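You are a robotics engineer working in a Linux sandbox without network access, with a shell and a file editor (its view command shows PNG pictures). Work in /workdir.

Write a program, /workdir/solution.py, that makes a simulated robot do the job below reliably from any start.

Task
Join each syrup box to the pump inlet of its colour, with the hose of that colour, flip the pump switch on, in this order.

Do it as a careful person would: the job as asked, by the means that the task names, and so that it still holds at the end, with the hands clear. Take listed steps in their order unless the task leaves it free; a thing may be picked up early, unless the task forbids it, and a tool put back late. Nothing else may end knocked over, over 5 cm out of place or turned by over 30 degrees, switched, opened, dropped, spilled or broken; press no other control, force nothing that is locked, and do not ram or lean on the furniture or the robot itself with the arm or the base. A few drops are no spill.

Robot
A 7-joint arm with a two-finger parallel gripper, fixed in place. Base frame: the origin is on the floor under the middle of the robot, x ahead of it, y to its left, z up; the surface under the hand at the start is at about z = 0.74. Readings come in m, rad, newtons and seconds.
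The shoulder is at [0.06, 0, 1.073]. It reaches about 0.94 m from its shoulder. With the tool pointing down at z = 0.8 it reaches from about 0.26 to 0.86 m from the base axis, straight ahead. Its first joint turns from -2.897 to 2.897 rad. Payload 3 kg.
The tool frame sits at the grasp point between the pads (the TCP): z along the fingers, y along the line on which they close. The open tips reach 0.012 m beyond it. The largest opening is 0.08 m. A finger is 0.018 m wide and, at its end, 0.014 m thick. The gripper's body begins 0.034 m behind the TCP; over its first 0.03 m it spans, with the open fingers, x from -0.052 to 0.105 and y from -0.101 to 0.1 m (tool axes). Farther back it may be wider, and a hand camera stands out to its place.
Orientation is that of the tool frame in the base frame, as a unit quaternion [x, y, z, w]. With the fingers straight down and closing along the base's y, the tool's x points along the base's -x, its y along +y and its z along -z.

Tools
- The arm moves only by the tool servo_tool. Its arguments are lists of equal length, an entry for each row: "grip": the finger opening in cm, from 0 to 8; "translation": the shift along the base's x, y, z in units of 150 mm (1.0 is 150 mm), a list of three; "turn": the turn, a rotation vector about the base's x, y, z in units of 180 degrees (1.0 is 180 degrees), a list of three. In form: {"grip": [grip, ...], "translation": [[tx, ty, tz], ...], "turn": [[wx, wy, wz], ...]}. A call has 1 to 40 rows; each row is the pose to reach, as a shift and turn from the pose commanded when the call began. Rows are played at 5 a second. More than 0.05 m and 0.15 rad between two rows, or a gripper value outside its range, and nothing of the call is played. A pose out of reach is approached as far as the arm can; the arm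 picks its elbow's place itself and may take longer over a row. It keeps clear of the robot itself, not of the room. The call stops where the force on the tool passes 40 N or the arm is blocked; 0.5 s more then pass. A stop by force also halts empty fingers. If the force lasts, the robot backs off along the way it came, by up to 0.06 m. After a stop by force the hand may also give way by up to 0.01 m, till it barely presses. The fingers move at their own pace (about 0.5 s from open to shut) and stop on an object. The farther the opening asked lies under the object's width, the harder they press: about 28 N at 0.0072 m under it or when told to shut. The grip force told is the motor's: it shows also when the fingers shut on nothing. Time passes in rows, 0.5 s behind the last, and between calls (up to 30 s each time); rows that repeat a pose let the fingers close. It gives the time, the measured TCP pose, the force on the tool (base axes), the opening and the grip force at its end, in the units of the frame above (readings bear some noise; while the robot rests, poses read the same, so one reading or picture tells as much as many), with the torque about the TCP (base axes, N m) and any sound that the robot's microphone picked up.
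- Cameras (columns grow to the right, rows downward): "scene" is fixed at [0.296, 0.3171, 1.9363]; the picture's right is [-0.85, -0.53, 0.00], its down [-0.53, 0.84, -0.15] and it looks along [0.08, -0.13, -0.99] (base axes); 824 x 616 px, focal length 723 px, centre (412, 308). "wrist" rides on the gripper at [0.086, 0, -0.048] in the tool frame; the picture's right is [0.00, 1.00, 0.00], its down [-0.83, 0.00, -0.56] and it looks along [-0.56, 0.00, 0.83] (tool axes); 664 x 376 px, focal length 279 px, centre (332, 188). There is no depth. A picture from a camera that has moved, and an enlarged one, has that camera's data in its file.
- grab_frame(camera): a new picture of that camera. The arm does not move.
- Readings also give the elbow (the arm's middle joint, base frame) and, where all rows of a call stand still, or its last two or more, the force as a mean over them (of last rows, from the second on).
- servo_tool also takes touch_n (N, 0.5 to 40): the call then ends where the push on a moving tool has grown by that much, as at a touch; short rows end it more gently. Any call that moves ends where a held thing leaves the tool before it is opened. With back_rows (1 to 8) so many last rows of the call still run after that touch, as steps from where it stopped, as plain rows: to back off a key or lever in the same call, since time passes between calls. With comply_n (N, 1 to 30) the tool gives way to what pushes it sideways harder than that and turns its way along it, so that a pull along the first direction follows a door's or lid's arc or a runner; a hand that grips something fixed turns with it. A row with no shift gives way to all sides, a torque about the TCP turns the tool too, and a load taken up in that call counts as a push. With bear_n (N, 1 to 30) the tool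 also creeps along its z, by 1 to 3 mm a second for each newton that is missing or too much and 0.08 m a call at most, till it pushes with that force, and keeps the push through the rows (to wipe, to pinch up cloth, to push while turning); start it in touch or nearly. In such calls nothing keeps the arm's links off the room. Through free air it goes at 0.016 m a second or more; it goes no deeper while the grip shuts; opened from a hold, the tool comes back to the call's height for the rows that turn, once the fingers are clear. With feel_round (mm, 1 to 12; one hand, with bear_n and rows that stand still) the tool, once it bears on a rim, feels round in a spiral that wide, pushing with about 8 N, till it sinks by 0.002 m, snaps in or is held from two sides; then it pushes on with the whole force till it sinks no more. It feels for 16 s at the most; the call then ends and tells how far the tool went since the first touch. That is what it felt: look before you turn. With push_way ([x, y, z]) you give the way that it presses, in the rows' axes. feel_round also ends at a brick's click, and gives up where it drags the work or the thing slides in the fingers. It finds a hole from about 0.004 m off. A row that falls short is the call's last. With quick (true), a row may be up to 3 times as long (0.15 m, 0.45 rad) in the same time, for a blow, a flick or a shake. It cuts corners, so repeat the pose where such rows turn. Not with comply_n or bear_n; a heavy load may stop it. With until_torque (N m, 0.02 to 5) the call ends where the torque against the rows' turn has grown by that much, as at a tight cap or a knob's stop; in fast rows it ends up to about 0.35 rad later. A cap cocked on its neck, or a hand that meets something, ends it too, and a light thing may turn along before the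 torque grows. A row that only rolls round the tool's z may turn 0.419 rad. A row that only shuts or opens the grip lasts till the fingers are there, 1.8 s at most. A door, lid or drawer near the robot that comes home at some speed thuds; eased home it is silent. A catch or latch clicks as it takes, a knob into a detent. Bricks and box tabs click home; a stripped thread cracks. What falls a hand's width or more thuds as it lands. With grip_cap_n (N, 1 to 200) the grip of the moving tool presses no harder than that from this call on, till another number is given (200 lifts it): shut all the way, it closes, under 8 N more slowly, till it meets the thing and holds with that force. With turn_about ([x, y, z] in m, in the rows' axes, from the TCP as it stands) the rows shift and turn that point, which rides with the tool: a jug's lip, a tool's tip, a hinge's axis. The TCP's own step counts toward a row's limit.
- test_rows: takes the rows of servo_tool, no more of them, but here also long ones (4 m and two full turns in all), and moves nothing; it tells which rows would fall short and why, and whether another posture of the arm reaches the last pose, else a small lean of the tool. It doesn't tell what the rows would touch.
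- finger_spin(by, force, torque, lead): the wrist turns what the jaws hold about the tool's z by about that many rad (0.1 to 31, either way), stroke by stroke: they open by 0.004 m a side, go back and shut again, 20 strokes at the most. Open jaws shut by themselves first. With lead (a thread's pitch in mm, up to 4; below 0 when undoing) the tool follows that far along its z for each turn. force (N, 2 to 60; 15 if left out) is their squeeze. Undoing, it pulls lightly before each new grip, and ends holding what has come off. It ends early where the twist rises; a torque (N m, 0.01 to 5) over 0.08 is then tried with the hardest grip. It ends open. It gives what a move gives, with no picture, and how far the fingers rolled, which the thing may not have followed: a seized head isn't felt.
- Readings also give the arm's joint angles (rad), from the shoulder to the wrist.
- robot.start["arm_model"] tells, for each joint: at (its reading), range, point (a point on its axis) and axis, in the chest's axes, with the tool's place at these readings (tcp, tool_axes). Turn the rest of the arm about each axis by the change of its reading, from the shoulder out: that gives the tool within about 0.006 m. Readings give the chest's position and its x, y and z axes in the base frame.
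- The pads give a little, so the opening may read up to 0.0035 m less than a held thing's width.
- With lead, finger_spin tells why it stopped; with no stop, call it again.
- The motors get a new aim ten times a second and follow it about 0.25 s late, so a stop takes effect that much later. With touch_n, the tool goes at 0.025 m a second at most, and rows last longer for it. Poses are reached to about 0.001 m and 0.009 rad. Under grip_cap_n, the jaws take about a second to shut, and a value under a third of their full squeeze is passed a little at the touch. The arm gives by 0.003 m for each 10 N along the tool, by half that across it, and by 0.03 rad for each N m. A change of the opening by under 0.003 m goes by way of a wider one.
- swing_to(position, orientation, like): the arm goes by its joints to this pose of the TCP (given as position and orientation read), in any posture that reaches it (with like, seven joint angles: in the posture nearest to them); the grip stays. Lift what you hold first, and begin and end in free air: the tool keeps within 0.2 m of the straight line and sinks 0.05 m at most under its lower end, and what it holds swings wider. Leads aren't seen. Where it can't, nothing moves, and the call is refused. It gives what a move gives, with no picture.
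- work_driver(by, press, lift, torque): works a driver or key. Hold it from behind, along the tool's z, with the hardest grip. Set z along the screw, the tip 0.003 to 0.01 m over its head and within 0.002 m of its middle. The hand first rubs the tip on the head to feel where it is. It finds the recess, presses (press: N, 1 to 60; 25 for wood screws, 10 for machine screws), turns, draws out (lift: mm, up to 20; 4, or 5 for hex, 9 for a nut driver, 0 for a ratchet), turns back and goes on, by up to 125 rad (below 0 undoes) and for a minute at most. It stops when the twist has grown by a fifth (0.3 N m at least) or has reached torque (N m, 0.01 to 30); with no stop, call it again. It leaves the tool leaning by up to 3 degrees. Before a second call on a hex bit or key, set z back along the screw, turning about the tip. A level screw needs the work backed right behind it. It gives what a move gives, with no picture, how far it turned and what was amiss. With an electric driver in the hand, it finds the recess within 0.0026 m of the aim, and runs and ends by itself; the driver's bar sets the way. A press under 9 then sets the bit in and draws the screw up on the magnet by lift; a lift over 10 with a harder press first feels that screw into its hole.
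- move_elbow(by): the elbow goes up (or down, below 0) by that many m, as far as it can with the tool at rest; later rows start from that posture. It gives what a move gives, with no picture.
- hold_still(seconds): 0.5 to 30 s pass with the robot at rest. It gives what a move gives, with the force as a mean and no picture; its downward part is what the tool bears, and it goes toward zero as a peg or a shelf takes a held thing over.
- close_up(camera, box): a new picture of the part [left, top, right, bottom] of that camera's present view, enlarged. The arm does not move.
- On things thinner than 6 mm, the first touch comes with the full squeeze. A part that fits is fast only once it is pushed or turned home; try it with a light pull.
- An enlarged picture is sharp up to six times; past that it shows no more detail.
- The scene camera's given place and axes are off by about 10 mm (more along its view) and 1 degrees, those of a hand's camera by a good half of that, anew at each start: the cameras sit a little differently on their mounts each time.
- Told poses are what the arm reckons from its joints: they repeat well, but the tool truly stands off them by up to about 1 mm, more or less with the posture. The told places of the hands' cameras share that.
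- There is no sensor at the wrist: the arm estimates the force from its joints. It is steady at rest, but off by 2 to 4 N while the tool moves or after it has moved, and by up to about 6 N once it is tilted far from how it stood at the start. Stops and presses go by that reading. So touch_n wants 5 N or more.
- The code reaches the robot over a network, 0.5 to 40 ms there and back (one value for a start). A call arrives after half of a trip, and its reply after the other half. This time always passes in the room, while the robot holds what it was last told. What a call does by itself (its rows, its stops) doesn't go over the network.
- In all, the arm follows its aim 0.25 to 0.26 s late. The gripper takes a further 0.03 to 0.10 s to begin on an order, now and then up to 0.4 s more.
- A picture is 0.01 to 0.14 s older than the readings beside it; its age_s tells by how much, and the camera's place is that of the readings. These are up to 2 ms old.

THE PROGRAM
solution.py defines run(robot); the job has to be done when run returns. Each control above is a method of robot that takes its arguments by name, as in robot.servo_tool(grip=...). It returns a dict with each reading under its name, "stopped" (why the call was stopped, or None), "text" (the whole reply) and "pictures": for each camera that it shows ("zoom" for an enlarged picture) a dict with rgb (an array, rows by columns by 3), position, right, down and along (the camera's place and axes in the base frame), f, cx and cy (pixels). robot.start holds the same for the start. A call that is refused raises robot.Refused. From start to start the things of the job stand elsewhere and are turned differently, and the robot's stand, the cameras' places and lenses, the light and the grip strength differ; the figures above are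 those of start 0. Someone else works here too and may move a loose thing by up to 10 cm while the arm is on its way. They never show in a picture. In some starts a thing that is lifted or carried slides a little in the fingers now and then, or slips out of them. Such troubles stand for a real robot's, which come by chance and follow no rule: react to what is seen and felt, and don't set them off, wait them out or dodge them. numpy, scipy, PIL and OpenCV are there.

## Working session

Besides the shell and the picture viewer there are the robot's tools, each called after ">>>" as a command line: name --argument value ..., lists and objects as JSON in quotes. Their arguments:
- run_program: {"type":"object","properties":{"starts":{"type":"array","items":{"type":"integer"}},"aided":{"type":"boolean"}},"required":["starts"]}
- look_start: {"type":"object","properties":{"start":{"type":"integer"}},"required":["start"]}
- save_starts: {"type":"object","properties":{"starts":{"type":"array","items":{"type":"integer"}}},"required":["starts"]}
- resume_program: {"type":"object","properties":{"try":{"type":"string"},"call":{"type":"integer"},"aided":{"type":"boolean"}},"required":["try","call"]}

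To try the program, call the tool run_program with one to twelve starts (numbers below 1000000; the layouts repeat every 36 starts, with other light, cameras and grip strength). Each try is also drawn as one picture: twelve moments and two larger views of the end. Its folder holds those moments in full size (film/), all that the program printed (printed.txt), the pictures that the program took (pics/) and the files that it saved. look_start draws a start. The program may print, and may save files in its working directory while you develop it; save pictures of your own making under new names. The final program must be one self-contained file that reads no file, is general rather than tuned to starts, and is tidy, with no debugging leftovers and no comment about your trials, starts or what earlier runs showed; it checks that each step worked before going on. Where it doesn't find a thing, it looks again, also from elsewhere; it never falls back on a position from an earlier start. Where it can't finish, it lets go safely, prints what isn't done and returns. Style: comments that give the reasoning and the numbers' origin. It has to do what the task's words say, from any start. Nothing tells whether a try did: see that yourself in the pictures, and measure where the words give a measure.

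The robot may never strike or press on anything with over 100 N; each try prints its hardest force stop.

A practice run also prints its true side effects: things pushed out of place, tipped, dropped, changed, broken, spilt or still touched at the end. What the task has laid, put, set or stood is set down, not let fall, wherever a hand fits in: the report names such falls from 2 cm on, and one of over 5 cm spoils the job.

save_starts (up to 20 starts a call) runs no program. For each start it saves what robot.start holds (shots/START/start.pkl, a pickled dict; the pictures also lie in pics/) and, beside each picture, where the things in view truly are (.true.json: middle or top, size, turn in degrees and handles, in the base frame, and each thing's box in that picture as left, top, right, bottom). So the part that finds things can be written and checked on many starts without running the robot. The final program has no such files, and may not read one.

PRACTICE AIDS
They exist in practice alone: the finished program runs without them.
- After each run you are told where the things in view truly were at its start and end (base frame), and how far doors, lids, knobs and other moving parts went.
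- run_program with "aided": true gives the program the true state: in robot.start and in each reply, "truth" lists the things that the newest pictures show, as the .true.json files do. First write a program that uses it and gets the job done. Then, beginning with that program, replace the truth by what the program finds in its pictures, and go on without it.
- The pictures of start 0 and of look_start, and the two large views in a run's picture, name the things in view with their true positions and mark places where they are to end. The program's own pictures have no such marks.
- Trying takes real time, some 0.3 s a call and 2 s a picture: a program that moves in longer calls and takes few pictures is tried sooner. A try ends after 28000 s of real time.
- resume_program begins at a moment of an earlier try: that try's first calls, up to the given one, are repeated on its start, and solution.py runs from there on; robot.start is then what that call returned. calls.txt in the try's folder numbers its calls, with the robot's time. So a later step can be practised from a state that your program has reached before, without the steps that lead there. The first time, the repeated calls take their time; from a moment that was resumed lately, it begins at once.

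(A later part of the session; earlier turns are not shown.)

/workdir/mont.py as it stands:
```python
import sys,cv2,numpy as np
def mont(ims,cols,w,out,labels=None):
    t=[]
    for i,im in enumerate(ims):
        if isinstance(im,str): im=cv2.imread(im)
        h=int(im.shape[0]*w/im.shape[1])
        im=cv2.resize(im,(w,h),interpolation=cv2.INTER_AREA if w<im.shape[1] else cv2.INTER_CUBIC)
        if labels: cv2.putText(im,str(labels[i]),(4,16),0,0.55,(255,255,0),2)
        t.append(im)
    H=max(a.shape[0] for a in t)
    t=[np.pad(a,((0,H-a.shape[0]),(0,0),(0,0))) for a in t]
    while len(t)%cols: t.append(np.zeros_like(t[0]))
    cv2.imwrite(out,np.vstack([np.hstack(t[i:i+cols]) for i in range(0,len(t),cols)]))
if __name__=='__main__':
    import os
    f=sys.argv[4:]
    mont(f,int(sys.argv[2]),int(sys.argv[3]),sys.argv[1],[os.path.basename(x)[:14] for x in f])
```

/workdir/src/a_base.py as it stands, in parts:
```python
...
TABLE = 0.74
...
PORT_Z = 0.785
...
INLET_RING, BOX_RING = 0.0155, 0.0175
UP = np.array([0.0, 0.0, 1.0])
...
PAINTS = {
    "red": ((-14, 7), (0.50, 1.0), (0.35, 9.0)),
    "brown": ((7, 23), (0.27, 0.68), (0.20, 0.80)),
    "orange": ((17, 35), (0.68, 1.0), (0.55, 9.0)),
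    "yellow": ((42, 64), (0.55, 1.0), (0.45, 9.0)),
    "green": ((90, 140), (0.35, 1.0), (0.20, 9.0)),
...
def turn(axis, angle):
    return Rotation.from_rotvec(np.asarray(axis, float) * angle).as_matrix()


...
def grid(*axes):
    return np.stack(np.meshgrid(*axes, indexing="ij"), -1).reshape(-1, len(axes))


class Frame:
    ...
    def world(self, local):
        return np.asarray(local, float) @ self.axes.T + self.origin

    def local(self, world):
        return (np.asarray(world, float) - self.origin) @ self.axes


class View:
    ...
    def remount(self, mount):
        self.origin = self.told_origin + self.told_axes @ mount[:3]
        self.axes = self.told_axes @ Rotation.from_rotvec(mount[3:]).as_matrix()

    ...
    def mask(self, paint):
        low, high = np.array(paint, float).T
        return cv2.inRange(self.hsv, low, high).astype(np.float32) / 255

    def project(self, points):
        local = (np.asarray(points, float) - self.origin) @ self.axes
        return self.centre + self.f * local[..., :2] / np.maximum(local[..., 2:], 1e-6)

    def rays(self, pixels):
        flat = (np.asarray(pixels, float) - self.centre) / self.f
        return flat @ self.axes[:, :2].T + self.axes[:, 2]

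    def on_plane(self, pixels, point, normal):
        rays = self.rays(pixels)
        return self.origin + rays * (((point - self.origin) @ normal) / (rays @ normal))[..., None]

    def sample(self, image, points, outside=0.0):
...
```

>>> run_program --starts '[0,4,6,8,23,33]'

```text
start 0: the program ran to its end; ended at 28 s after 25 calls; force stops 0; side effects: none; picture: runs/009_start0/film.png
truly, at the start (base frame, m): brown hose middle [0.321, 0.387, 0.744]; brown hose plug middle [0.315, 0.565, 0.748], turned 3.0 degrees; brown hose plug middle [0.335, 0.21, 0.748], turned -177.0 degrees; orange hose middle [0.447, -0.117, 0.744]; orange hose plug middle [0.45, 0.062, 0.748], turned 0.0 degrees; orange hose plug middle [0.452, -0.294, 0.748], turned -180.0 degrees; red hose middle [0.448, 0.296, 0.751]; red hose plug middle [0.413, 0.471, 0.749], turned 15.0 degrees; red hose plug middle [0.49, 0.123, 0.748], turned -170.0 degrees; green hose middle [0.331, -0.053, 0.744]; green hose plug middle [0.342, 0.125, 0.748], turned -2.0 degrees; green hose plug middle [0.328, -0.231, 0.748], turned 178.0 degrees; blue hose middle [0.444, 0.422, 0.744]; blue hose plug middle [0.436, 0.6, 0.748], turned 4.0 degrees; blue hose plug middle [0.459, 0.245, 0.748], turned -176.0 degrees; yellow hose middle [0.41, -0.13, 0.744]
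truly, at the end (base frame, m): brown hose middle [0.321, 0.387, 0.744]; brown hose plug middle [0.315, 0.565, 0.748], turned 3.0 degrees; brown hose plug middle [0.335, 0.21, 0.748], turned -177.0 degrees; orange hose middle [0.447, -0.117, 0.744]; orange hose plug middle [0.45, 0.062, 0.748], turned 0.0 degrees; orange hose plug middle [0.452, -0.294, 0.748], turned -180.0 degrees; red hose middle [0.448, 0.296, 0.751]; red hose plug middle [0.413, 0.471, 0.749], turned 15.0 degrees; red hose plug middle [0.49, 0.123, 0.748], turned -170.0 degrees; green hose middle [0.331, -0.053, 0.744]; green hose plug middle [0.342, 0.125, 0.748], turned -2.0 degrees; blue hose middle [0.444, 0.422, 0.744]; blue hose plug middle [0.436, 0.6, 0.748], turned 4.0 degrees; blue hose plug middle [0.459, 0.245, 0.748], turned -176.0 degrees; yellow hose middle [0.41, -0.13, 0.744]; yellow hose plug middle [0.416, 0.048, 0.748], turned -1.0 degrees
  t5 [0.4398, 0.1504, 1.1501] [-0.1, -15.1, -0.0] F [0.7, -0.5, 0.2] w 0.08 q [-0.1, -0.3, 0.4, 2.2, 0.2, 1.6, 0.2]  
  t8 [0.3795, 0.39, 0.9898] [-0.1, -15.1, -0.0] F [1.4, -1.9, 1.0] w 0.08 q [0.1, 0.1, 0.7, 2.2, 0.2, 1.1, 0.8]  
  t10 [0.3796, -0.0897, 0.9907] [-0.1, -14.9, 0.1] F [1.2, -0.3, -0.3] w 0.08 q [-0.4, -0.4, 0.2, 2.7, 0.0, 1.1, -0.3]  
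  t13 [0.3999, 0.0501, 0.9501] [39.9, 4.9, -0.2] F [1.5, -2.1, 0.5] w 0.08 q [-0.0, -0.5, 0.2, 2.9, 0.2, 0.6, -0.7]  
  t16 [0.4006, 0.2497, 0.9499] [-40.2, 4.8, -0.1] F [0.3, -1.0, 0.3] w 0.08 q [-0.3, -0.3, 1.0, 2.6, 0.3, 0.7, 1.2]  
  t18 [0.4504, 0.1495, 0.9697] [-0.2, -15.1, 0.1] F [0.8, -1.0, 0.6] w 0.08 q [-0.3, -0.1, 0.6, 2.4, 0.2, 1.1, 0.2]  
  t20 [0.4103, 0.1499, 0.8808] [-0.1, 9.9, 0.0] F [0.6, -0.6, -0.3] w 0.08 q [-0.2, -0.2, 0.7, 2.9, 0.1, 0.2, 0.4]  
  t22 [0.4296, 0.1506, 0.8401] [0.1, 28.2, -0.0] F [2.6, -0.4, -0.7] w 0.08 q [-1.5, -0.4, 2.0, 2.9, -0.4, -0.4, 0.9]  
  t25 [0.4, 0.4107, 0.9504] [-0.1, 10.0, -0.3] F [0.7, -2.5, -0.5] w 0.08 q [0.1, 0.1, 0.8, 2.3, -0.4, 0.7, 1.2]  
  t28 [0.3996, -0.11, 0.9498] [-0.0, 10.1, 0.0] F [2.2, 0.6, 0.3] w 0.08 q [-0.2, -0.5, -0.2, 2.9, -0.0, 0.5, -0.3]

start 4: the program ran to its end; ended at 27 s after 25 calls; force stops 0; side effects: none; picture: runs/009_start4/film.png
truly, at the start (base frame, m): brown hose middle [0.26, 0.411, 0.752]; brown hose plug middle [0.149, 0.551, 0.748], turned 39.0 degrees; brown hose plug middle [0.371, 0.272, 0.748], turned -142.0 degrees; orange hose middle [0.736, 0.092, 0.744]; orange hose plug middle [0.611, 0.219, 0.748], turned 46.0 degrees; orange hose plug middle [0.866, -0.029, 0.748], turned -134.0 degrees; red hose middle [0.326, 0.356, 0.744]; red hose plug middle [0.206, 0.488, 0.748], turned 43.0 degrees; red hose plug middle [0.451, 0.229, 0.748], turned -137.0 degrees; green hose middle [0.524, 0.058, 0.744]; green hose plug middle [0.402, 0.188, 0.748], turned 44.0 degrees; green hose plug middle [0.651, -0.067, 0.748], turned -136.0 degrees; blue hose middle [0.358, 0.492, 0.744]; blue hose plug middle [0.475, 0.352, 0.748], turned -150.0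 degrees; yellow hose middle [0.626, 0.11, 0.744]; yellow hose plug middle [0.51, 0.245, 0.748], turned 42.0 degrees
truly, at the end (base frame, m): brown hose middle [0.26, 0.411, 0.752]; brown hose plug middle [0.149, 0.551, 0.748], turned 39.0 degrees; brown hose plug middle [0.371, 0.272, 0.748], turned -142.0 degrees; orange hose middle [0.736, 0.092, 0.744]; orange hose plug middle [0.611, 0.219, 0.748], turned 46.0 degrees; orange hose plug middle [0.866, -0.029, 0.748], turned -134.0 degrees; red hose middle [0.326, 0.356, 0.744]; red hose plug middle [0.206, 0.488, 0.748], turned 43.0 degrees; red hose plug middle [0.451, 0.229, 0.748], turned -137.0 degrees; green hose middle [0.524, 0.058, 0.744]; green hose plug middle [0.651, -0.067, 0.748], turned -136.0 degrees; blue hose middle [0.358, 0.492, 0.744]; blue hose plug middle [0.298, 0.661, 0.748], turned 29.0 degrees; blue hose plug middle [0.475, 0.352, 0.748], turned -150.0 degrees; yellow hose middle [0.626, 0.11, 0.744]; yellow hose plug middle [0.51, 0.245, 0.748], turned 42.0 degrees
  t4 [0.5269, 0.2405, 1.1508] [48.0, -15.0, -0.0] F [1.1, -0.4, 1.7] w 0.0799 q [0.7, 0.0, -0.2, 1.8, -0.1, 1.6, -0.3]  
  t7 [0.3076, 0.3565, 0.9902] [48.0, -15.0, -0.1] F [-0.6, 0.4, 1.6] w 0.0799 q [0.9, -0.1, 0.1, 2.4, 0.0, 1.1, 0.1]  
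  t10 [0.6647, 0.0351, 0.9902] [48.0, -15.0, -0.0] F [0.8, -0.3, 1.1] w 0.0799 q [0.4, 0.4, -0.4, 1.8, -0.0, 1.2, -0.7]  
  t12 [0.574, 0.1436, 0.9506] [88.2, 5.0, -0.1] F [2.0, -0.6, 0.8] w 0.0799 q [0.4, 0.1, -0.2, 2.3, 0.2, 0.7, -1.4]  
  t15 [0.4255, 0.2775, 0.95] [8.3, 5.0, -0.2] F [0.8, 0.3, -0.4] w 0.0799 q [0.6, -0.1, 0.1, 2.6, -0.1, 0.6, 0.6]  
  t17 [0.5333, 0.2474, 0.9704] [47.7, -15.1, 0.2] F [-0.9, 0.7, 0.7] w 0.0799 q [0.5, 0.2, -0.0, 2.0, -0.1, 1.2, -0.3]  
  t19 [0.5067, 0.218, 0.8804] [48.3, 9.7, 0.0] F [0.5, 0.9, 0.0] w 0.0799 q [0.4, 0.1, 0.0, 2.5, 0.2, 0.3, -0.6]  
  t20 [0.5201, 0.2328, 0.8396] [48.2, 27.9, -0.2] F [1.1, 1.6, -0.1] w 0.0799 q [-0.3, 0.5, 0.9, 2.4, 1.1, -0.2, -1.6]  
  t23 [0.3062, 0.3851, 0.9506] [47.9, 10.3, -0.2] F [1.9, 0.0, 0.2] w 0.0799 q [0.6, -0.1, 0.4, 2.6, 0.1, 0.5, 0.1]  
  t27 [0.6932, 0.0366, 0.9499] [47.9, 10.2, 0.0] F [0.7, 0.7, 0.4] w 0.0799 q [0.2, 0.3, -0.2, 2.0, 0.3, 0.7, -1.0]

start 6: the program ran to its end; ended at 27 s after 25 calls; force stops 0; side effects: none; picture: runs/009_start6/film.png
truly, at the start (base frame, m): brown hose middle [0.401, 0.485, 0.744]; brown hose plug middle [0.41, 0.665, 0.748], turned 1.0 degrees; brown hose plug middle [0.42, 0.309, 0.748], turned -178.0 degrees; orange hose middle [0.499, -0.019, 0.744]; orange hose plug middle [0.514, 0.158, 0.748], turned -4.0 degrees; orange hose plug middle [0.492, -0.197, 0.748], turned 176.0 degrees; red hose middle [0.41, 0.42, 0.751]; red hose plug middle [0.422, 0.597, 0.748], turned -1.0 degrees; red hose plug middle [0.414, 0.242, 0.748], turned -180.0 degrees; green hose middle [0.392, -0.006, 0.744]; green hose plug middle [0.416, 0.171, 0.748], turned -7.0 degrees; green hose plug middle [0.375, -0.183, 0.748],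 turned 173.0 degrees; blue hose middle [0.491, 0.448, 0.744]; blue hose plug middle [0.479, 0.626, 0.748], turned 5.0 degrees; blue hose plug middle [0.51, 0.271, 0.748], turned -175.0 degrees; yellow hose middle [0.446, 0.001, 0.744]
truly, at the end (base frame, m): brown hose middle [0.401, 0.485, 0.744]; brown hose plug middle [0.41, 0.665, 0.748], turned 1.0 degrees; brown hose plug middle [0.42, 0.309, 0.748], turned -178.0 degrees; orange hose middle [0.499, -0.019, 0.744]; orange hose plug middle [0.514, 0.158, 0.748], turned -4.0 degrees; orange hose plug middle [0.492, -0.197, 0.748], turned 176.0 degrees; red hose middle [0.41, 0.42, 0.751]; red hose plug middle [0.422, 0.597, 0.748], turned -1.0 degrees; red hose plug middle [0.414, 0.242, 0.748], turned -180.0 degrees; green hose middle [0.392, -0.006, 0.744]; green hose plug middle [0.416, 0.171, 0.748], turned -7.0 degrees; blue hose middle [0.491, 0.448, 0.744]; blue hose plug middle [0.479, 0.626, 0.748], turned 5.0 degrees; blue hose plug middle [0.51, 0.271, 0.748], turned -175.0 degrees; yellow hose middle [0.446, 0.001, 0.744]; yellow hose plug middle [0.463, 0.179, 0.748], turned -4.0 degrees
  t4 [0.4899, 0.1998, 1.1497] [-0.2, -15.1, -0.0] F [-1.1, -1.7, 0.5] w 0.08 q [0.2, -0.1, 0.2, 2.0, 0.1, 1.5, 0.4]  
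  t6 [0.43, 0.44, 0.9897] [-0.2, -15.1, -0.0] F [-1.3, -1.5, 1.3] w 0.08 q [0.5, 0.3, 0.4, 1.9, 0.1, 1.1, 0.8]  
  t9 [0.4302, -0.0403, 0.9896] [-0.2, -15.1, 0.1] F [-0.9, -1.2, 0.4] w 0.08 q [-0.0, -0.3, -0.1, 2.5, -0.0, 1.1, -0.1]  
  t11 [0.4499, 0.1, 0.9505] [40.2, 4.9, 0.0] F [0.3, -0.6, -0.1] w 0.08 q [0.2, -0.3, -0.0, 2.7, 0.1, 0.6, -0.5]  
  t14 [0.4501, 0.2999, 0.9501] [-39.8, 5.2, -0.2] F [-1.0, -1.8, -0.1] w 0.08 q [0.2, 0.0, 0.4, 2.4, -0.1, 0.7, 1.5]  
  t17 [0.5006, 0.1997, 0.9696] [-0.1, -14.9, 0.2] F [-0.6, -1.0, -0.3] w 0.08 q [0.1, 0.1, 0.3, 2.2, 0.1, 1.1, 0.3]  
  t18 [0.4598, 0.1998, 0.8799] [-0.0, 9.9, 0.0] F [-1.1, 0.0, 0.3] w 0.08 q [0.1, 0.0, 0.3, 2.7, -0.3, 0.3, 0.7]  
  t20 [0.4803, 0.2, 0.8404] [-0.1, 28.0, 0.0] F [-1.1, -0.6, -0.3] w 0.08 q [-0.1, 0.3, 0.5, 2.5, -1.8, 0.3, 2.1]  
  t24 [0.4494, 0.4602, 0.9501] [-0.0, 10.0, -0.1] F [-0.7, -0.9, 0.2] w 0.08 q [0.2, 0.3, 0.7, 2.1, -0.5, 0.8, 1.2]  
  t27 [0.4498, -0.0602, 0.9505] [-0.0, 10.0, 0.0] F [-1.0, -0.9, 0.7] w 0.08 q [-0.2, -0.3, 0.0, 2.8, 0.1, 0.5, -0.2]

start 8: the program ran to its end; ended at 27 s after 25 calls; force stops 0; side effects: none; picture: runs/009_start8/film.png
truly, at the start (base frame, m): brown hose middle [0.165, 0.584, 0.744]; brown hose plug middle [0.037, 0.708, 0.748], turned 47.0 degrees; brown hose plug middle [0.298, 0.465, 0.748], turned -133.0 degrees; orange hose middle [0.554, 0.401, 0.744]; orange hose plug middle [0.442, 0.54, 0.748], turned 40.0 degrees; orange hose plug middle [0.67, 0.267, 0.748], turned -140.0 degrees; red hose middle [0.165, 0.663, 0.744]; red hose plug middle [0.03, 0.779, 0.748], turned 50.0 degrees; red hose plug middle [0.305, 0.552, 0.748], turned -130.0 degrees; green hose middle [0.5, 0.299, 0.744]; green hose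 plug middle [0.375, 0.426, 0.748], turned 46.0 degrees; green hose plug middle [0.63, 0.178, 0.748], turned -134.0 degrees; blue hose middle [0.236, 0.701, 0.744]; blue hose plug middle [0.126, 0.841, 0.748], turned 39.0 degrees; blue hose plug middle [0.351, 0.565, 0.748], turned -141.0 degrees; yellow hose middle [0.524, 0.346, 0.744]
truly, at the end (base frame, m): brown hose middle [0.165, 0.584, 0.744]; brown hose plug middle [0.037, 0.708, 0.748], turned 47.0 degrees; brown hose plug middle [0.298, 0.465, 0.748], turned -133.0 degrees; orange hose middle [0.554, 0.401, 0.744]; orange hose plug middle [0.442, 0.54, 0.748], turned 40.0 degrees; orange hose plug middle [0.67, 0.267, 0.748], turned -140.0 degrees; red hose middle [0.165, 0.663, 0.744]; red hose plug middle [0.03, 0.779, 0.748], turned 50.0 degrees; red hose plug middle [0.305, 0.552, 0.748], turned -130.0 degrees; green hose middle [0.5, 0.299, 0.744]; green hose plug middle [0.375, 0.426, 0.748], turned 46.0 degrees; green hose plug middle [0.63, 0.178, 0.748], turned -134.0 degrees; blue hose middle [0.236, 0.701, 0.744]; blue hose plug middle [0.126, 0.841, 0.748], turned 39.0 degrees; blue hose plug middle [0.351, 0.565, 0.748], turned -141.0 degrees; yellow hose middle [0.524, 0.346, 0.744]
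  t5 [0.4027, 0.5347, 1.1498] [43.9, -15.2, 0.2] F [1.1, -2.5, -0.4] w 0.08 q [0.8, 0.5, 0.2, 1.2, -0.0, 1.7, 0.3]  
  t7 [0.1922, 0.6655, 0.9897] [44.0, -15.1, 0.0] F [3.6, -0.2, -1.2] w 0.08 q [1.1, 0.6, 0.3, 1.3, -0.0, 1.4, 0.6]  
  t10 [0.5267, 0.3197, 0.9896] [44.0, -15.2, 0.1] F [-0.1, 0.1, -1.4] w 0.08 q [0.6, 0.3, 0.0, 1.9, -0.1, 1.3, -0.1]  
  t12 [0.4429, 0.4346, 0.9497] [84.1, 5.1, -0.1] F [0.5, -3.5, 0.6] w 0.08 q [0.6, 0.2, 0.2, 2.1, 0.0, 0.7, -0.6]  
  t15 [0.3041, 0.5784, 0.9504] [3.8, 5.0, -0.3] F [-1.2, -2.0, -1.6] w 0.08 q [1.1, 0.4, 0.1, 1.9, -0.1, 0.8, 1.2]  
  t18 [0.4097, 0.5412, 0.9703] [44.0, -15.1, 0.1] F [1.2, 0.0, 0.2] w 0.08 q [0.8, 0.6, 0.2, 1.5, -0.0, 1.3, 0.2]  
  t19 [0.3807, 0.5133, 0.8804] [44.2, 9.8, -0.0] F [0.7, -2.4, -0.1] w 0.08 q [0.9, 0.4, 0.1, 2.1, -0.2, 0.5, 0.4]  
  t21 [0.3948, 0.5281, 0.8396] [44.0, 28.0, -0.2] F [-2.5, -2.5, 0.8] w 0.08 q [1.2, 0.5, -0.3, 2.2, -0.5, -0.1, 0.7]  
  t23 [0.1926, 0.6934, 0.9495] [43.8, 9.8, -0.1] F [-1.6, -4.4, 1.8] w 0.08 q [1.2, 0.5, 0.2, 1.7, -0.3, 0.8, 0.8]  
  t26 [0.5543, 0.3191, 0.9501] [43.9, 9.8, 0.0] F [-1.9, -1.7, 0.1] w 0.08 q [0.5, 0.2, 0.1, 2.2, 0.0, 0.6, -0.2]

start 23: the program ran to its end; ended at 29 s after 25 calls; force stops 0; side effects: none; picture: runs/009_start23/film.png
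truly, at the start (base frame, m): brown hose middle [0.512, 0.046, 0.744]; brown hose plug middle [0.627, 0.181, 0.748], turned -39.0 degrees; brown hose plug middle [0.401, -0.094, 0.748], turned 141.0 degrees; orange hose middle [0.294, -0.405, 0.744]; orange hose plug middle [0.411, -0.271, 0.748], turned -40.0 degrees; red hose middle [0.548, -0.061, 0.746]; red hose plug middle [0.655, 0.078, 0.748], turned -31.0 degrees; red hose plug middle [0.435, -0.199, 0.748], turned 140.0 degrees; green hose middle [0.188, -0.291, 0.744]; green hose plug middle [0.302, -0.154, 0.748], turned -39.0 degrees; green hose plug middle [0.08, -0.432, 0.748], turned 141.0 degrees; blue hose middle [0.623, 0.034, 0.753]; blue hose plug middle [0.763, 0.147, 0.748], turned 127.0 degrees; blue hose plug middle [0.491, -0.088, 0.748], turned -40.0 degrees; yellow hose middle [0.262, -0.327, 0.744]; yellow hose plug middle [0.384, -0.198, 0.748], turned -42.0 degrees
truly, at the end (base frame, m): brown hose middle [0.512, 0.046, 0.744]; brown hose plug middle [0.627, 0.181, 0.748], turned -39.0 degrees; brown hose plug middle [0.401, -0.094, 0.748], turned 141.0 degrees; orange hose middle [0.294, -0.405, 0.744]; orange hose plug middle [0.411, -0.271, 0.748], turned -40.0 degrees; orange hose plug middle [0.182, -0.544, 0.748], turned 140.0 degrees; red hose middle [0.548, -0.061, 0.746]; red hose plug middle [0.655, 0.078, 0.748], turned -31.0 degrees; red hose plug middle [0.435, -0.199, 0.748], turned 140.0 degrees; green hose middle [0.188, -0.291, 0.744]; green hose plug middle [0.302, -0.154, 0.748], turned -39.0 degrees; green hose plug middle [0.08, -0.432, 0.748], turned 141.0 degrees; blue hose middle [0.623, 0.034, 0.753]; blue hose plug middle [0.763, 0.147, 0.748], turned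 127.0 degrees; blue hose plug middle [0.491, -0.088, 0.748], turned -40.0 degrees; yellow hose middle [0.262, -0.327, 0.744]
  t5 [0.4407, -0.1666, 1.1501] [-41.8, -15.1, -0.1] F [-0.2, -2.0, 2.3] w 0.08 q [-0.3, -0.3, -0.1, 2.1, 0.0, 1.5, 0.3]  
  t7 [0.5563, 0.0522, 0.9894] [-41.8, -15.1, -0.1] F [-0.3, -1.0, 0.8] w 0.08 q [-0.1, 0.1, 0.1, 2.2, 0.2, 1.1, 0.7]  
  t10 [0.2351, -0.3044, 0.99] [-42.2, -15.0, -0.0] F [0.3, -0.1, 1.9] w 0.08 q [-0.6, -0.4, -0.4, 2.6, -0.2, 1.1, -0.1]  
  t13 [0.3435, -0.214, 0.9497] [-2.0, 5.2, -0.1] F [0.4, -0.7, 0.6] w 0.08 q [-0.3, -0.5, -0.4, 2.9, -0.2, 0.6, -0.5]  
  t16 [0.4776, -0.0649, 0.95] [-82.0, 5.2, -0.2] F [0.2, -1.5, 0.9] w 0.08 q [-0.4, -0.2, 0.2, 2.6, -0.1, 0.7, 1.4]  
  t18 [0.4473, -0.1741, 0.97] [-41.9, -15.0, -0.1] F [-0.3, -1.8, 0.4] w 0.08 q [-0.4, -0.1, -0.1, 2.4, 0.1, 1.1, 0.2]  
  t20 [0.4179, -0.1465, 0.88] [-41.7, 9.8, -0.1] F [-1.5, -0.3, 0.4] w 0.08 q [-0.4, -0.1, 0.0, 2.9, -0.2, 0.2, 0.5]  
  t22 [0.4327, -0.16, 0.8399] [-42.0, 28.0, -0.2] F [0.7, 0.4, -0.1] w 0.08 q [-1.7, 0.3, 1.1, 2.7, -2.1, 0.4, 2.1]  
  t26 [0.5844, 0.0538, 0.9498] [-42.1, 9.9, 0.0] F [0.4, -0.6, 2.1] w 0.08 q [-0.3, 0.1, 0.4, 2.4, -0.3, 0.6, 1.1]  
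  t29 [0.2363, -0.3329, 0.9499] [-42.1, 10.0, 0.2] F [0.8, -0.9, -0.3] w 0.08 q [-0.7, -0.4, -0.4, 2.9, -0.2, 0.5, -0.2]

start 33: the program ran to its end; ended at 28 s after 25 calls; force stops 0; side effects: none; picture: runs/009_start33/film.png
truly, at the start (base frame, m): brown hose middle [0.333, 0.517, 0.744]; brown hose plug middle [0.337, 0.695, 0.748], turned 3.0 degrees; brown hose plug middle [0.33, 0.339, 0.748], turned 178.0 degrees; orange hose middle [0.455, 0.056, 0.744]; orange hose plug middle [0.468, 0.234, 0.748], turned -3.0 degrees; orange hose plug middle [0.448, -0.122, 0.748], turned 177.0 degrees; red hose middle [0.356, 0.535, 0.748]; red hose plug middle [0.353, 0.714, 0.748], turned 176.0 degrees; red hose plug middle [0.369, 0.355, 0.748], turned 6.0 degrees; green hose middle [0.369, -0.02, 0.744]; green hose plug middle [0.372, 0.158, 0.748], turned 0.0 degrees; green hose plug middle [0.372, -0.198, 0.748], turned 180.0 degrees; blue hose middle [0.426, 0.444, 0.744]; blue hose plug middle [0.43, 0.624, 0.748], turned -2.0 degrees; blue hose plug middle [0.43, 0.266, 0.748], turned -180.0 degrees; yellow hose middle [0.334, 0.044, 0.746]
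truly, at the end (base frame, m): brown hose middle [0.333, 0.517, 0.744]; brown hose plug middle [0.337, 0.695, 0.748], turned 3.0 degrees; brown hose plug middle [0.33, 0.339, 0.748], turned 178.0 degrees; orange hose middle [0.455, 0.056, 0.744]; orange hose plug middle [0.468, 0.234, 0.748], turned -3.0 degrees; orange hose plug middle [0.448, -0.122, 0.748], turned 177.0 degrees; red hose middle [0.356, 0.535, 0.748]; red hose plug middle [0.353, 0.714, 0.748], turned 176.0 degrees; red hose plug middle [0.369, 0.355, 0.748], turned 6.0 degrees; green hose middle [0.369, -0.02, 0.744]; green hose plug middle [0.372, 0.158, 0.748], turned 0.0 degrees; green hose plug middle [0.372, -0.198, 0.748], turned 180.0 degrees; blue hose middle [0.426, 0.444, 0.744]; blue hose plug middle [0.43, 0.624, 0.748], turned -2.0 degrees; blue hose plug middle [0.43, 0.266, 0.748], turned -180.0 degrees; yellow hose middle [0.334, 0.044, 0.746]
  t6 [0.41, 0.2596, 1.1499] [-0.1, -14.8, -0.1] F [0.7, -1.5, 2.7] w 0.0799 q [0.2, -0.3, 0.3, 2.1, 0.2, 1.5, 0.5]  
  t8 [0.35, 0.5, 0.9894] [0.0, -14.9, -0.1] F [-0.2, 0.7, 1.2] w 0.0799 q [0.5, 0.3, 0.6, 1.9, 0.1, 1.1, 1.0]  
  t11 [0.3495, 0.02, 0.9898] [-0.0, -14.9, 0.1] F [1.3, 1.6, 2.5] w 0.0799 q [0.0, -0.6, 0.1, 2.8, 0.0, 1.2, 0.0]  
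  t13 [0.3707, 0.1601, 0.9498] [39.9, 4.8, -0.2] F [-1.0, -1.1, 2.4] w 0.0799 q [0.3, -0.5, 0.2, 2.9, 0.1, 0.6, -0.3]  
  t16 [0.3697, 0.3597, 0.9501] [-40.0, 5.1, -0.2] F [-0.2, -0.5, 2.6] w 0.0799 q [0.1, -0.0, 0.8, 2.5, -0.1, 0.7, 1.6]  
  t18 [0.4201, 0.2596, 0.9693] [0.1, -14.7, 0.1] F [1.4, 0.3, 2.1] w 0.0799 q [0.1, -0.1, 0.5, 2.4, 0.2, 1.0, 0.4]  
  t20 [0.3803, 0.2596, 0.88] [0.1, 10.1, 0.2] F [1.9, -2.1, 0.7] w 0.0799 q [0.0, -0.1, 0.7, 2.8, -0.3, 0.3, 0.9]  
  t22 [0.4002, 0.2598, 0.8397] [-0.1, 27.9, -0.1] F [1.6, -0.8, 1.4] w 0.0799 q [-1.2, -0.4, 2.1, 2.8, 0.1, -0.2, 0.9]  
  t25 [0.3702, 0.5202, 0.9493] [0.1, 10.1, -0.2] F [2.1, -0.6, -0.9] w 0.0799 q [-1.1, -0.5, 2.1, 2.0, 0.5, 0.8, 0.8]  
  t28 [0.3704, -0.0002, 0.9498] [0.1, 10.1, -0.1] F [0.2, -2.4, 0.2] w 0.0799 q [-0.5, -0.8, 0.7, 3.0, 0.8, 0.7, -0.5]
```

```bash
cd /workdir; python3 -c "
from mont import *
import glob,pickle
ims=[]
for s,names in ((6,['over','left','right','cal0','cal0z','cal2z']),(23,['left','right','cal3z','cal4z']),(33,['boxes'])):
    for n in names:
        for f in sorted(glob.glob(f'runs/009_start{s}/d*_{n}.pkl')): ims.append(pickle.load(open(f,'rb'))[0]['rgb'][:,:,::-1].copy())
print([i.shape for i in ims])
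mont(ims,3,664,'tmp/a.png')"
```

```text
[(376, 664, 3), (376, 664, 3), (376, 664, 3), (376, 664, 3), (376, 664, 3), (376, 664, 3), (376, 664, 3), (376, 664, 3), (376, 664, 3), (376, 664, 3), (376, 664, 3), (376, 664, 3)]
```

View /workdir/tmp/a.png

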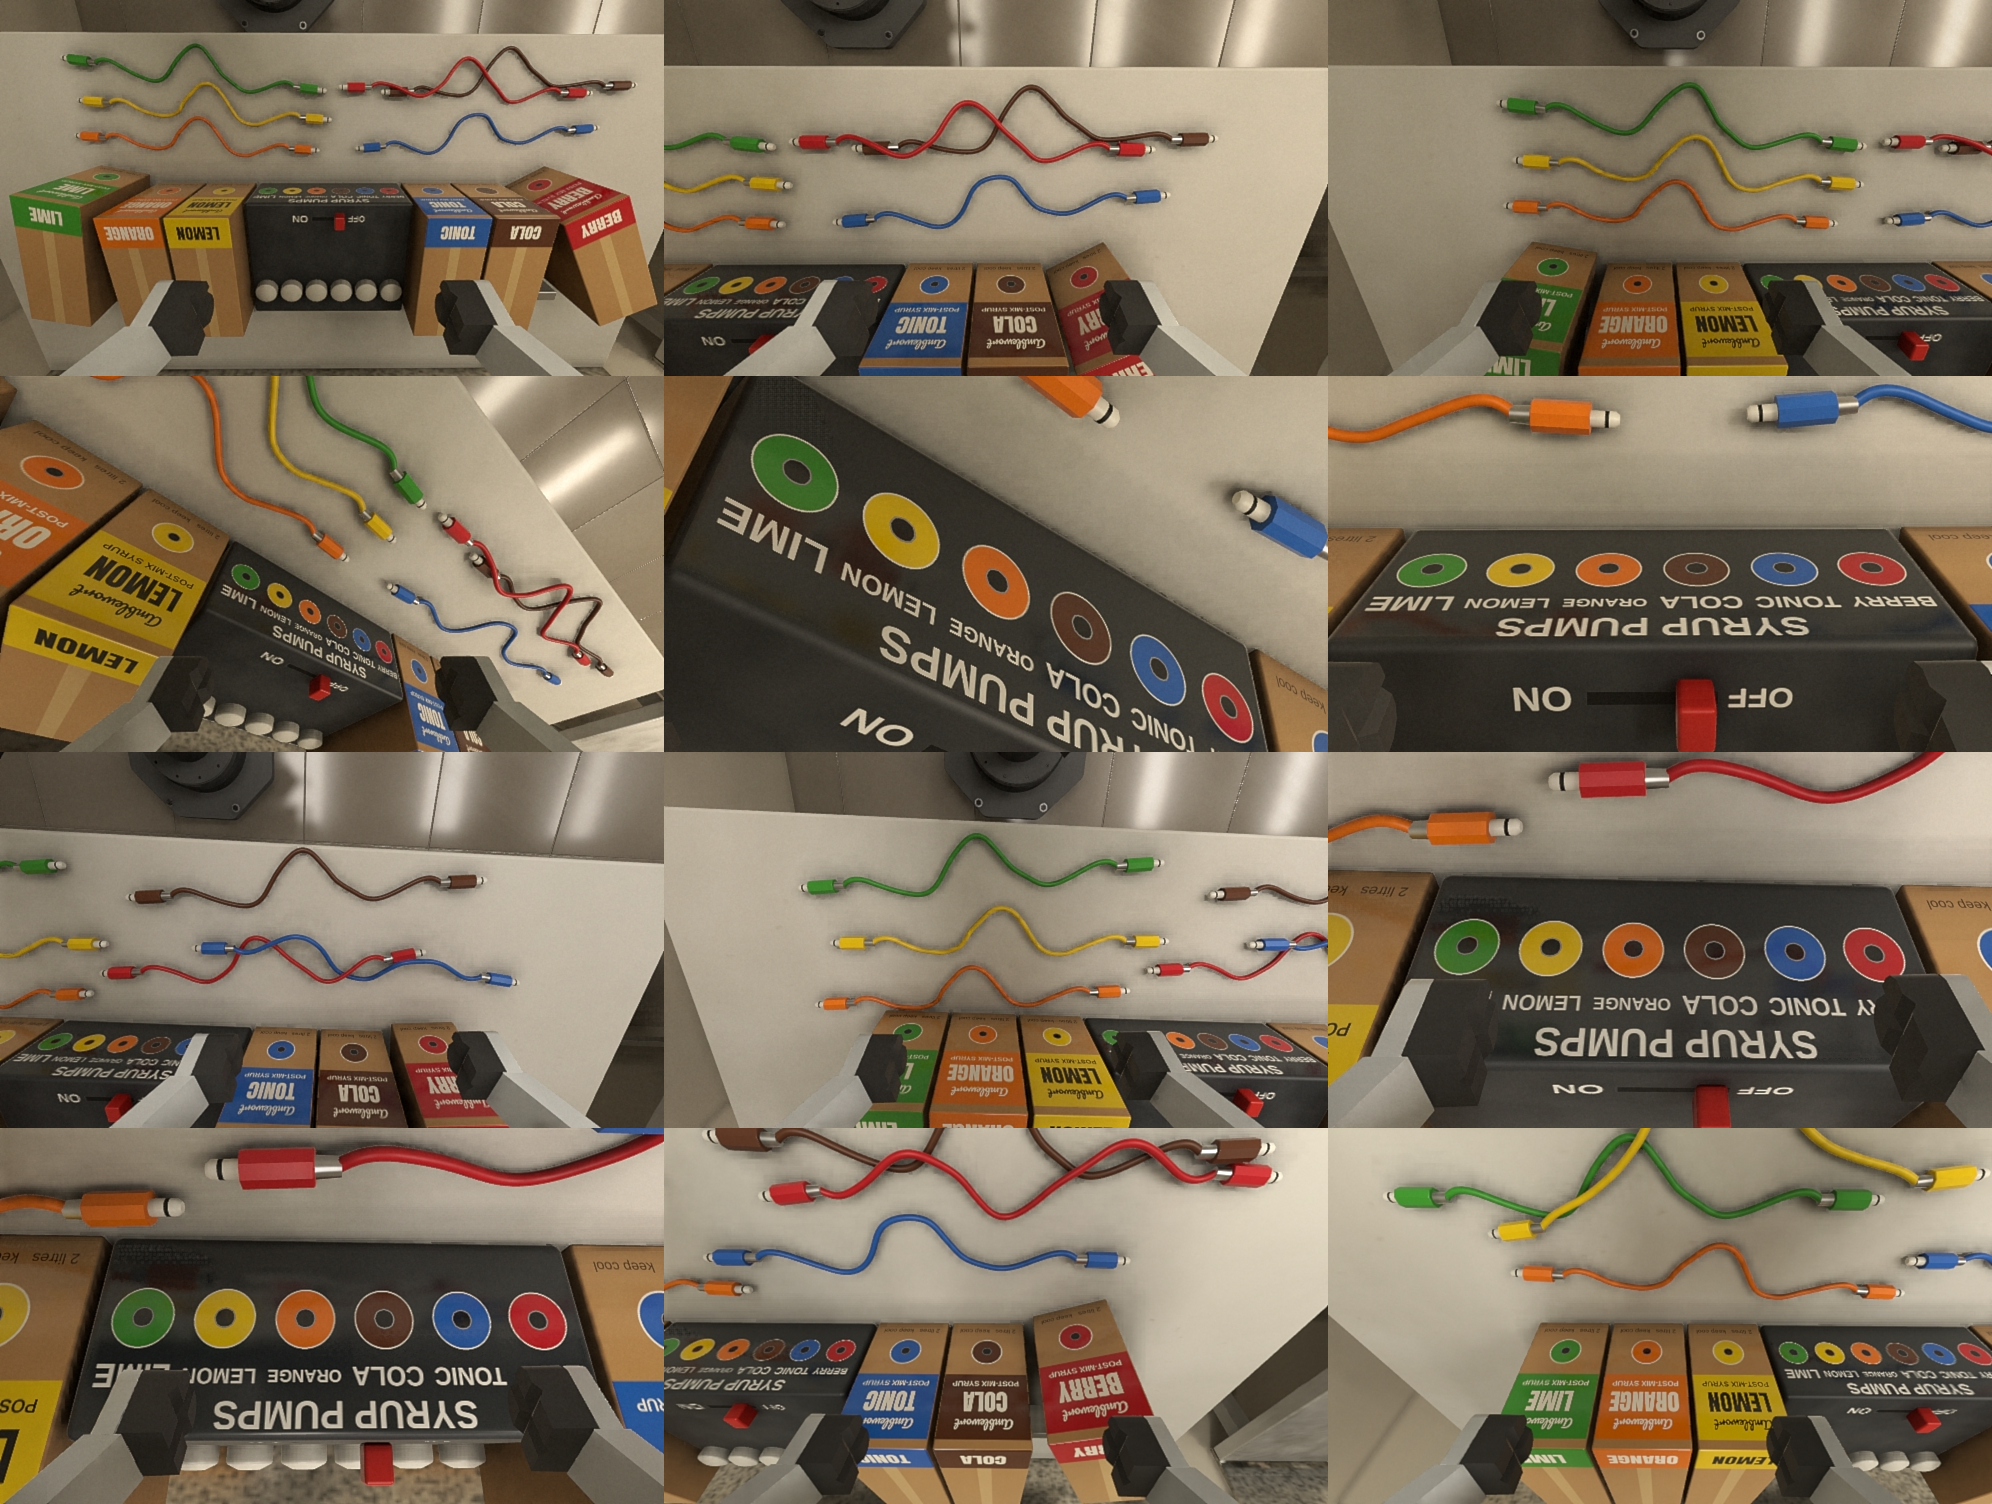

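```bash
cd /workdir; cat > src/d_ring.py <<'E'


def circle(radius, count):
    angles = np.arange(count) * 2 * np.pi / count
    return radius * np.stack([0 * angles, np.cos(angles), np.sin(angles)], -1)


def white_lines(view, distance):
    width = int(0.004 * view.f / distance) | 1
    kernel = cv2.getStructuringElement(cv2.MORPH_ELLIPSE, (max(width, 5),) * 2)
    return cv2.morphologyEx(view.image.min(-1), cv2.MORPH_TOPHAT, kernel)


def seek_ring(view, colour, face, radius, depth, side, turns=(0.0,)):
    distance = np.linalg.norm(face.origin + PORT_Z * UP - view.origin)
    blur = 0.001 * view.f / distance
    lines = cv2.GaussianBlur(np.minimum(white_lines(view, distance) / 0.2, 1), (0, 0), blur)
    paint = cv2.GaussianBlur(view.mask(PAINTS[colour]), (0, 0), blur)
    centres = face.world(grid(np.arange(*depth, 0.002), np.arange(*side, 0.0015), [PORT_Z]))[:, None]
    best = (0.0, None)
    for yaw in face.yaw + np.array(turns):
        axes = turn(UP, yaw).T
        score = (view.sample(lines, centres + circle(radius, 24) @ axes).mean(1)
                 - view.sample(lines, centres + circle(0.7 * radius, 12) @ axes).mean(1)
                 + view.sample(paint, centres + circle(0.7 * radius, 12) @ axes).mean(1)
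                 - view.sample(paint, centres + circle(1.25 * radius, 12) @ axes).mean(1))
        if score.max() > best[0]:
            best = (score.max(), Frame(centres[score.argmax(), 0], yaw))
    return best


def ring_pixels(view, face, radius):
    centre = face.world(PORT_Z * UP)
    lines = white_lines(view, np.linalg.norm(centre - view.origin))
    radii = radius + np.linspace(-0.0035, 0.0035, 57)
    spokes = circle(1.0, 60) @ face.axes.T
    profiles = view.sample(lines, centre + spokes[:, None] * radii[:, None])
    peak = profiles.max(1, keepdims=True)
    weight = np.maximum(profiles - 0.6 * peak, 0) + 1e-9
    at = weight @ radii / weight.sum(1)
    spread = np.sqrt(np.maximum(weight @ radii ** 2 / weight.sum(1) - at ** 2, 0))
    good = (peak[:, 0] > 0.06) & (spread < 0.0006)
    return view.project(centre + spokes * at[:, None])[good]


def ring_misfit(view, pixels, face, radius, z=PORT_Z):
    centre = face.world(z * UP)
    return np.linalg.norm(view.on_plane(pixels, centre, face.axes[:, 0]) - centre, axis=1) - radius
E
cat > t_cal.py <<'E'
import pickle,json,time,glob,sys
exec(''.join(open('src/'+f).read() for f in ('a_base.py','b_row.py','d_ring.py')))
ORDER=['green','yellow','orange','brown','blue','red']
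for s in (0,4,6,8,23,33):
    L=lambda n: pickle.load(open(glob.glob(f'runs/009_start{s}/d*_{n}.pkl')[0],'rb'))
    P,_,o,y=L('left'); row=Frame(o,y); V=View(P)
    white=np.median(V.sample(V.rgb,row.world(grid(np.linspace(-.22,-.06,20),np.linspace(0,.4,40),[TABLE]))),0)
    obs=[]
    for i in range(5):
        V=View(L('cal%dz'%i)[0],white)
        for k,c in enumerate(ORDER):
            sc,F=seek_ring(V,c,row,INLET_RING,(-.04,.04),(-.16,.16))
            px=ring_pixels(V,F,INLET_RING)
            obs.append((V,k,px,F,sc))
    print(s,'white',white,'score min %.2f'%min(o[4] for o in obs),'n min',min(len(o[2]) for o in obs))
    o0=np.mean([o[3].origin for o in obs],0)
    def res(x):
        F=Frame(x[6:8],x[8]); r=[]
        for V,k,px,_,_ in obs:
            V.remount(x[:6]); r.append(ring_misfit(V,px,Frame(F.world([0,(k-2.5)*x[9],0]),F.yaw),x[10],x[11]))
        return np.concatenate(r)*1000
    R=least_squares(res,[0]*6+[o0[0],o0[1],y,0.04,INLET_RING,PORT_Z],loss='soft_l1',f_scale=0.3,x_scale=1e-3)
    x=R.x; print('  mount mm',np.round(x[:3]*1e3,1),'deg',np.round(np.degrees(x[3:6]),2),'pump',np.round(x[6:8],4),'%.2f'%np.degrees(x[8]),'pitch,R,z',np.round(x[9:],4),'med',np.round(np.median(abs(R.fun)),3))
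    pickle.dump((x,white),open(f'tmp/cal{s}.pkl','wb'))
    F=Frame(x[6:8],x[8])
    for f,cs in zip(sorted(glob.glob(f'runs/009_start{s}/d*_boxes.pkl')),(('blue','brown','red'),('yellow','orange','green'))):
        V=View(pickle.load(open(f,'rb'))[0],white,x[:6])
        for c in cs:
            sc,B=seek_ring(V,c,F,BOX_RING,(-.08,.02),(-.48,.48),np.radians([-20,0,20]))
            px=ring_pixels(V,B,BOX_RING)
            R=least_squares(lambda p:1000*ring_misfit(V,px,Frame(p[:2],p[2]),p[3]),[*B.origin[:2],B.yaw,BOX_RING],loss='soft_l1',f_scale=0.2,x_scale=1e-3)
            print('    ',c,'%.2f'%sc,len(px),np.round(F.local([*R.x[:2],0])[:2],4),'yaw %.1f'%np.degrees(R.x[2]-F.yaw),'R %.4f'%R.x[3],'med %.2f'%np.median(abs(R.fun)))
E
python3 t_cal.py
```

```text
0 white [178. 162. 138.] score min 1.04 n min 48
  mount mm [ 2.7 -5.1  5.2] deg [-0.2  -0.15  0.03] pump [0.5249 0.15  ] -0.00 pitch,R,z [0.0399 0.0147 0.785 ] med 0.064
     blue 1.69 60 [0.0002 0.1721] yaw -0.2 R 0.0166 med 0.05
     brown 1.51 60 [0.0003 0.262 ] yaw -0.0 R 0.0166 med 0.06
     red 1.55 59 [-0.0186  0.3552] yaw 9.6 R 0.0166 med 0.08
     yellow 1.49 59 [ 0.0007 -0.172 ] yaw -0.0 R 0.0165 med 0.07
     orange 1.53 59 [ 0.0006 -0.2619] yaw 0.0 R 0.0166 med 0.07
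     green 1.57 55 [ 0.0007 -0.3518] yaw -0.2 R 0.0166 med 0.06
4 white [206. 197. 180.] score min 0.79 n min 60
  mount mm [-0.7  3.2 -4.3] deg [0.2  0.28 0.81] pump [0.583  0.3007] 45.07 pitch,R,z [0.04   0.0147 0.7851] med 0.075
     blue 1.73 55 [0.0005 0.1721] yaw -0.1 R 0.0167 med 0.08
     brown 1.59 59 [0.0003 0.2619] yaw 0.2 R 0.0167 med 0.07
     red 1.56 60 [0.0006 0.3519] yaw 0.3 R 0.0167 med 0.09
     yellow 1.48 58 [ 1.00e-04 -1.72e-01] yaw 0.1 R 0.0166 med 0.07
     orange 1.57 58 [ 1.000e-04 -2.619e-01] yaw 0.1 R 0.0166 med 0.08
     green 1.60 56 [ 1.000e-04 -3.519e-01] yaw -0.2 R 0.0166 med 0.08
6 white [165. 152. 130.] score min 1.15 n min 60
  mount mm [ 1.1  1.3 -1.1] deg [ 0.04  0.56 -0.1 ] pump [0.5756 0.1997] -0.03 pitch,R,z [0.0401 0.0148 0.7846] med 0.061
     blue 1.70 55 [-0.0005  0.172 ] yaw -0.2 R 0.0167 med 0.06
     brown 1.59 60 [-0.0004  0.262 ] yaw -0.1 R 0.0167 med 0.09
     red 1.46 60 [-0.0103  0.3473] yaw 31.1 R 0.0167 med 0.07
     yellow 1.47 59 [-0.0005 -0.172 ] yaw 0.1 R 0.0165 med 0.06
     orange 1.52 58 [-0.0007 -0.2621] yaw -0.2 R 0.0166 med 0.08
     green 1.47 56 [-0.0249 -0.3581] yaw -11.4 R 0.0166 med 0.03
8 white [165.  171.  168.5] score min 1.08 n min 52
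  mount mm [-0.2 -5.7  4.9] deg [ 0.67 -0.02 -0.26] pump [0.4424 0.5824] 45.42 pitch,R,z [0.0398 0.0146 0.7836] med 0.147
     blue 1.60 56 [0.0011 0.1729] yaw -0.1 R 0.0164 med 0.07
     brown 1.42 60 [0.001  0.2618] yaw 0.1 R 0.0165 med 0.07
     red 1.49 60 [0.001  0.3509] yaw 0.3 R 0.0164 med 0.10
     yellow 1.42 60 [-0.0032 -0.173 ] yaw 0.2 R 0.0163 med 0.06
     orange 1.41 60 [-0.0033 -0.2618] yaw 0.0 R 0.0164 med 0.08
     green 1.51 56 [-0.0213 -0.3549] yaw -4.5 R 0.0164 med 0.07
23 white [158. 149. 134.] score min 0.93 n min 53
  mount mm [-5.3 -0.5 -8. ] deg [-0.04  0.32  0.34] pump [ 0.5136 -0.2297] -44.87 pitch,R,z [0.0398 0.0147 0.7858] med 0.064
     blue 1.76 57 [0.0018 0.1721] yaw -0.1 R 0.0167 med 0.06
     brown 1.69 59 [0.0018 0.2622] yaw -0.0 R 0.0168 med 0.08
     red 1.71 57 [-0.0144  0.3581] yaw 4.7 R 0.0168 med 0.08
     yellow 1.51 58 [ 0.0011 -0.1722] yaw -0.2 R 0.0166 med 0.10
     orange 1.59 60 [ 0.0011 -0.2623] yaw 0.2 R 0.0167 med 0.09
     green 1.63 60 [ 0.0012 -0.3526] yaw -0.2 R 0.0167 med 0.04
33 white [181. 171. 154.] score min 0.66 n min 30
  mount mm [3.8 0.6 3.4] deg [ 0.1  -0.22 -0.35] pump [0.5251 0.2503] 0.07 pitch,R,z [0.0402 0.0148 0.7844] med 0.093
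     blue 1.73 59 [-0.0007  0.1718] yaw -0.1 R 0.0167 med 0.07
     brown 1.66 58 [-0.0008  0.2619] yaw -0.2 R 0.0167 med 0.07
     red 1.62 60 [-0.027   0.3544] yaw 19.8 R 0.0167 med 0.07
     yellow 1.49 59 [-0.001  -0.1719] yaw -0.1 R 0.0166 med 0.07
     orange 1.54 58 [-0.001  -0.2621] yaw -0.2 R 0.0166 med 0.08
     green 1.63 57 [-0.001  -0.3522] yaw -0.1 R 0.0167 med 0.06
```

```bash
cd /workdir; cat > m3.py <<'E'
import pickle,json,time,glob,sys
from mont import mont
exec(''.join(open('src/'+f).read() for f in ('a_base.py','b_row.py','d_ring.py')))
x,white=pickle.load(open('tmp/cal0.pkl','rb')); F=Frame(x[6:8],x[8])
L=lambda i: View(pickle.load(open(f'runs/004_start0/p_{i}.pkl','rb')),white,x[:6])
def rect(V,C,z,ext,res=0.0001):
    a=np.arange(-ext[0],ext[0],res);b=np.arange(-ext[1],ext[1],res)
    pts=C.world(grid(a,b,[z])).reshape(len(a),len(b),3).transpose(1,0,2)
    im=np.ascontiguousarray(V.sample(V.rgb,pts)[:,:,::-1])
    for k in range(-int(ext[0]*200),int(ext[0]*200)+1):
        u=int((k*0.005+ext[0])/res); cv2.line(im,(u,0),(u,im.shape[0] if k%2==0 else 20),(255,255,0) if k else (255,0,255),1)
    for k in range(-int(ext[1]*100),int(ext[1]*100)+1):
        u=int((k*0.01+ext[1])/res); cv2.line(im,(0,u),(im.shape[1],u),(255,255,0) if k else (255,0,255),1)
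    return im
ims=[rect(L(11),Frame((0.416,0.048),np.radians(89)),0.748,(0.04,0.02)),rect(L(11),Frame((0.45,0.062),np.radians(90)),0.748,(0.04,0.02))]
ims+=[rect(L(13),Frame(F.world([0.03,0,0]),np.radians(90)),z,(0.04,0.02)) for z in (0.84,0.856)]
mont(ims,2,800,'tmp/a.png')
def tri(obs):
    A=np.zeros((3,3));b=np.zeros(3)
    for V,uv in obs:
        d=V.rays(uv); d/=np.linalg.norm(d); M=np.eye(3)-np.outer(d,d); A+=M; b+=M@V.origin
    X=np.linalg.solve(A,b); return np.round(F.local(X),4),[np.round(V.project(X)-uv,1).tolist() for V,uv in obs]
print('switch top front',tri([(L(5),(312,333)),(L(13),(172,143))]))
print('pump top corner',tri([(L(5),(453,302)),(L(12),(439,194))]))
for s in (0,4,6,8,23,33):
    x,white=pickle.load(open(f'tmp/cal{s}.pkl','rb')); F=Frame(x[6:8],x[8]); o=[]
    V=View(pickle.load(open(glob.glob(f'runs/009_start{s}/d*_over.pkl')[0],'rb'))[0],white,x[:6])
    for v in (-.3,0,.3):
        u=np.arange(-.35,-.2,.001); p=V.sample(V.image,F.world(grid(u,[v],[TABLE]))).mean(-1); o.append(u[np.diff(p).argmax()])
    for n,sg in (('left',1),('right',-1)):
        V=View(pickle.load(open(glob.glob(f'runs/009_start{s}/d*_{n}.pkl')[0],'rb'))[0],white,x[:6])
        v=sg*np.arange(.45,.8,.002); p=V.sample(V.image,F.world(grid([-0.02],v,[TABLE])),1).mean(-1); o.append(v[np.diff(p).argmin()])
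    print(s,np.round(o,3))
E
python3 m3.py
```

```text
switch top front (array([0.0164, 0.0163, 0.8577]), [[0.8, -0.0], [-2.8, -0.1]])
pump top corner (array([1.000e-04, 1.213e-01, 8.386e-01]), [[1.5, 0.3], [-1.3, 0.3]])
0 [-0.283 -0.282 -0.281  0.646 -0.646]
4 [-0.269 -0.281 -0.294  0.646 -0.646]
6 [-0.282 -0.24  -0.285  0.648 -0.646]
8 [-0.239 -0.268 -0.262  0.644 -0.642]
23 [-0.284 -0.299 -0.314  0.648 -0.646]
33 [-0.309 -0.309 -0.309  0.648 -0.648]
```

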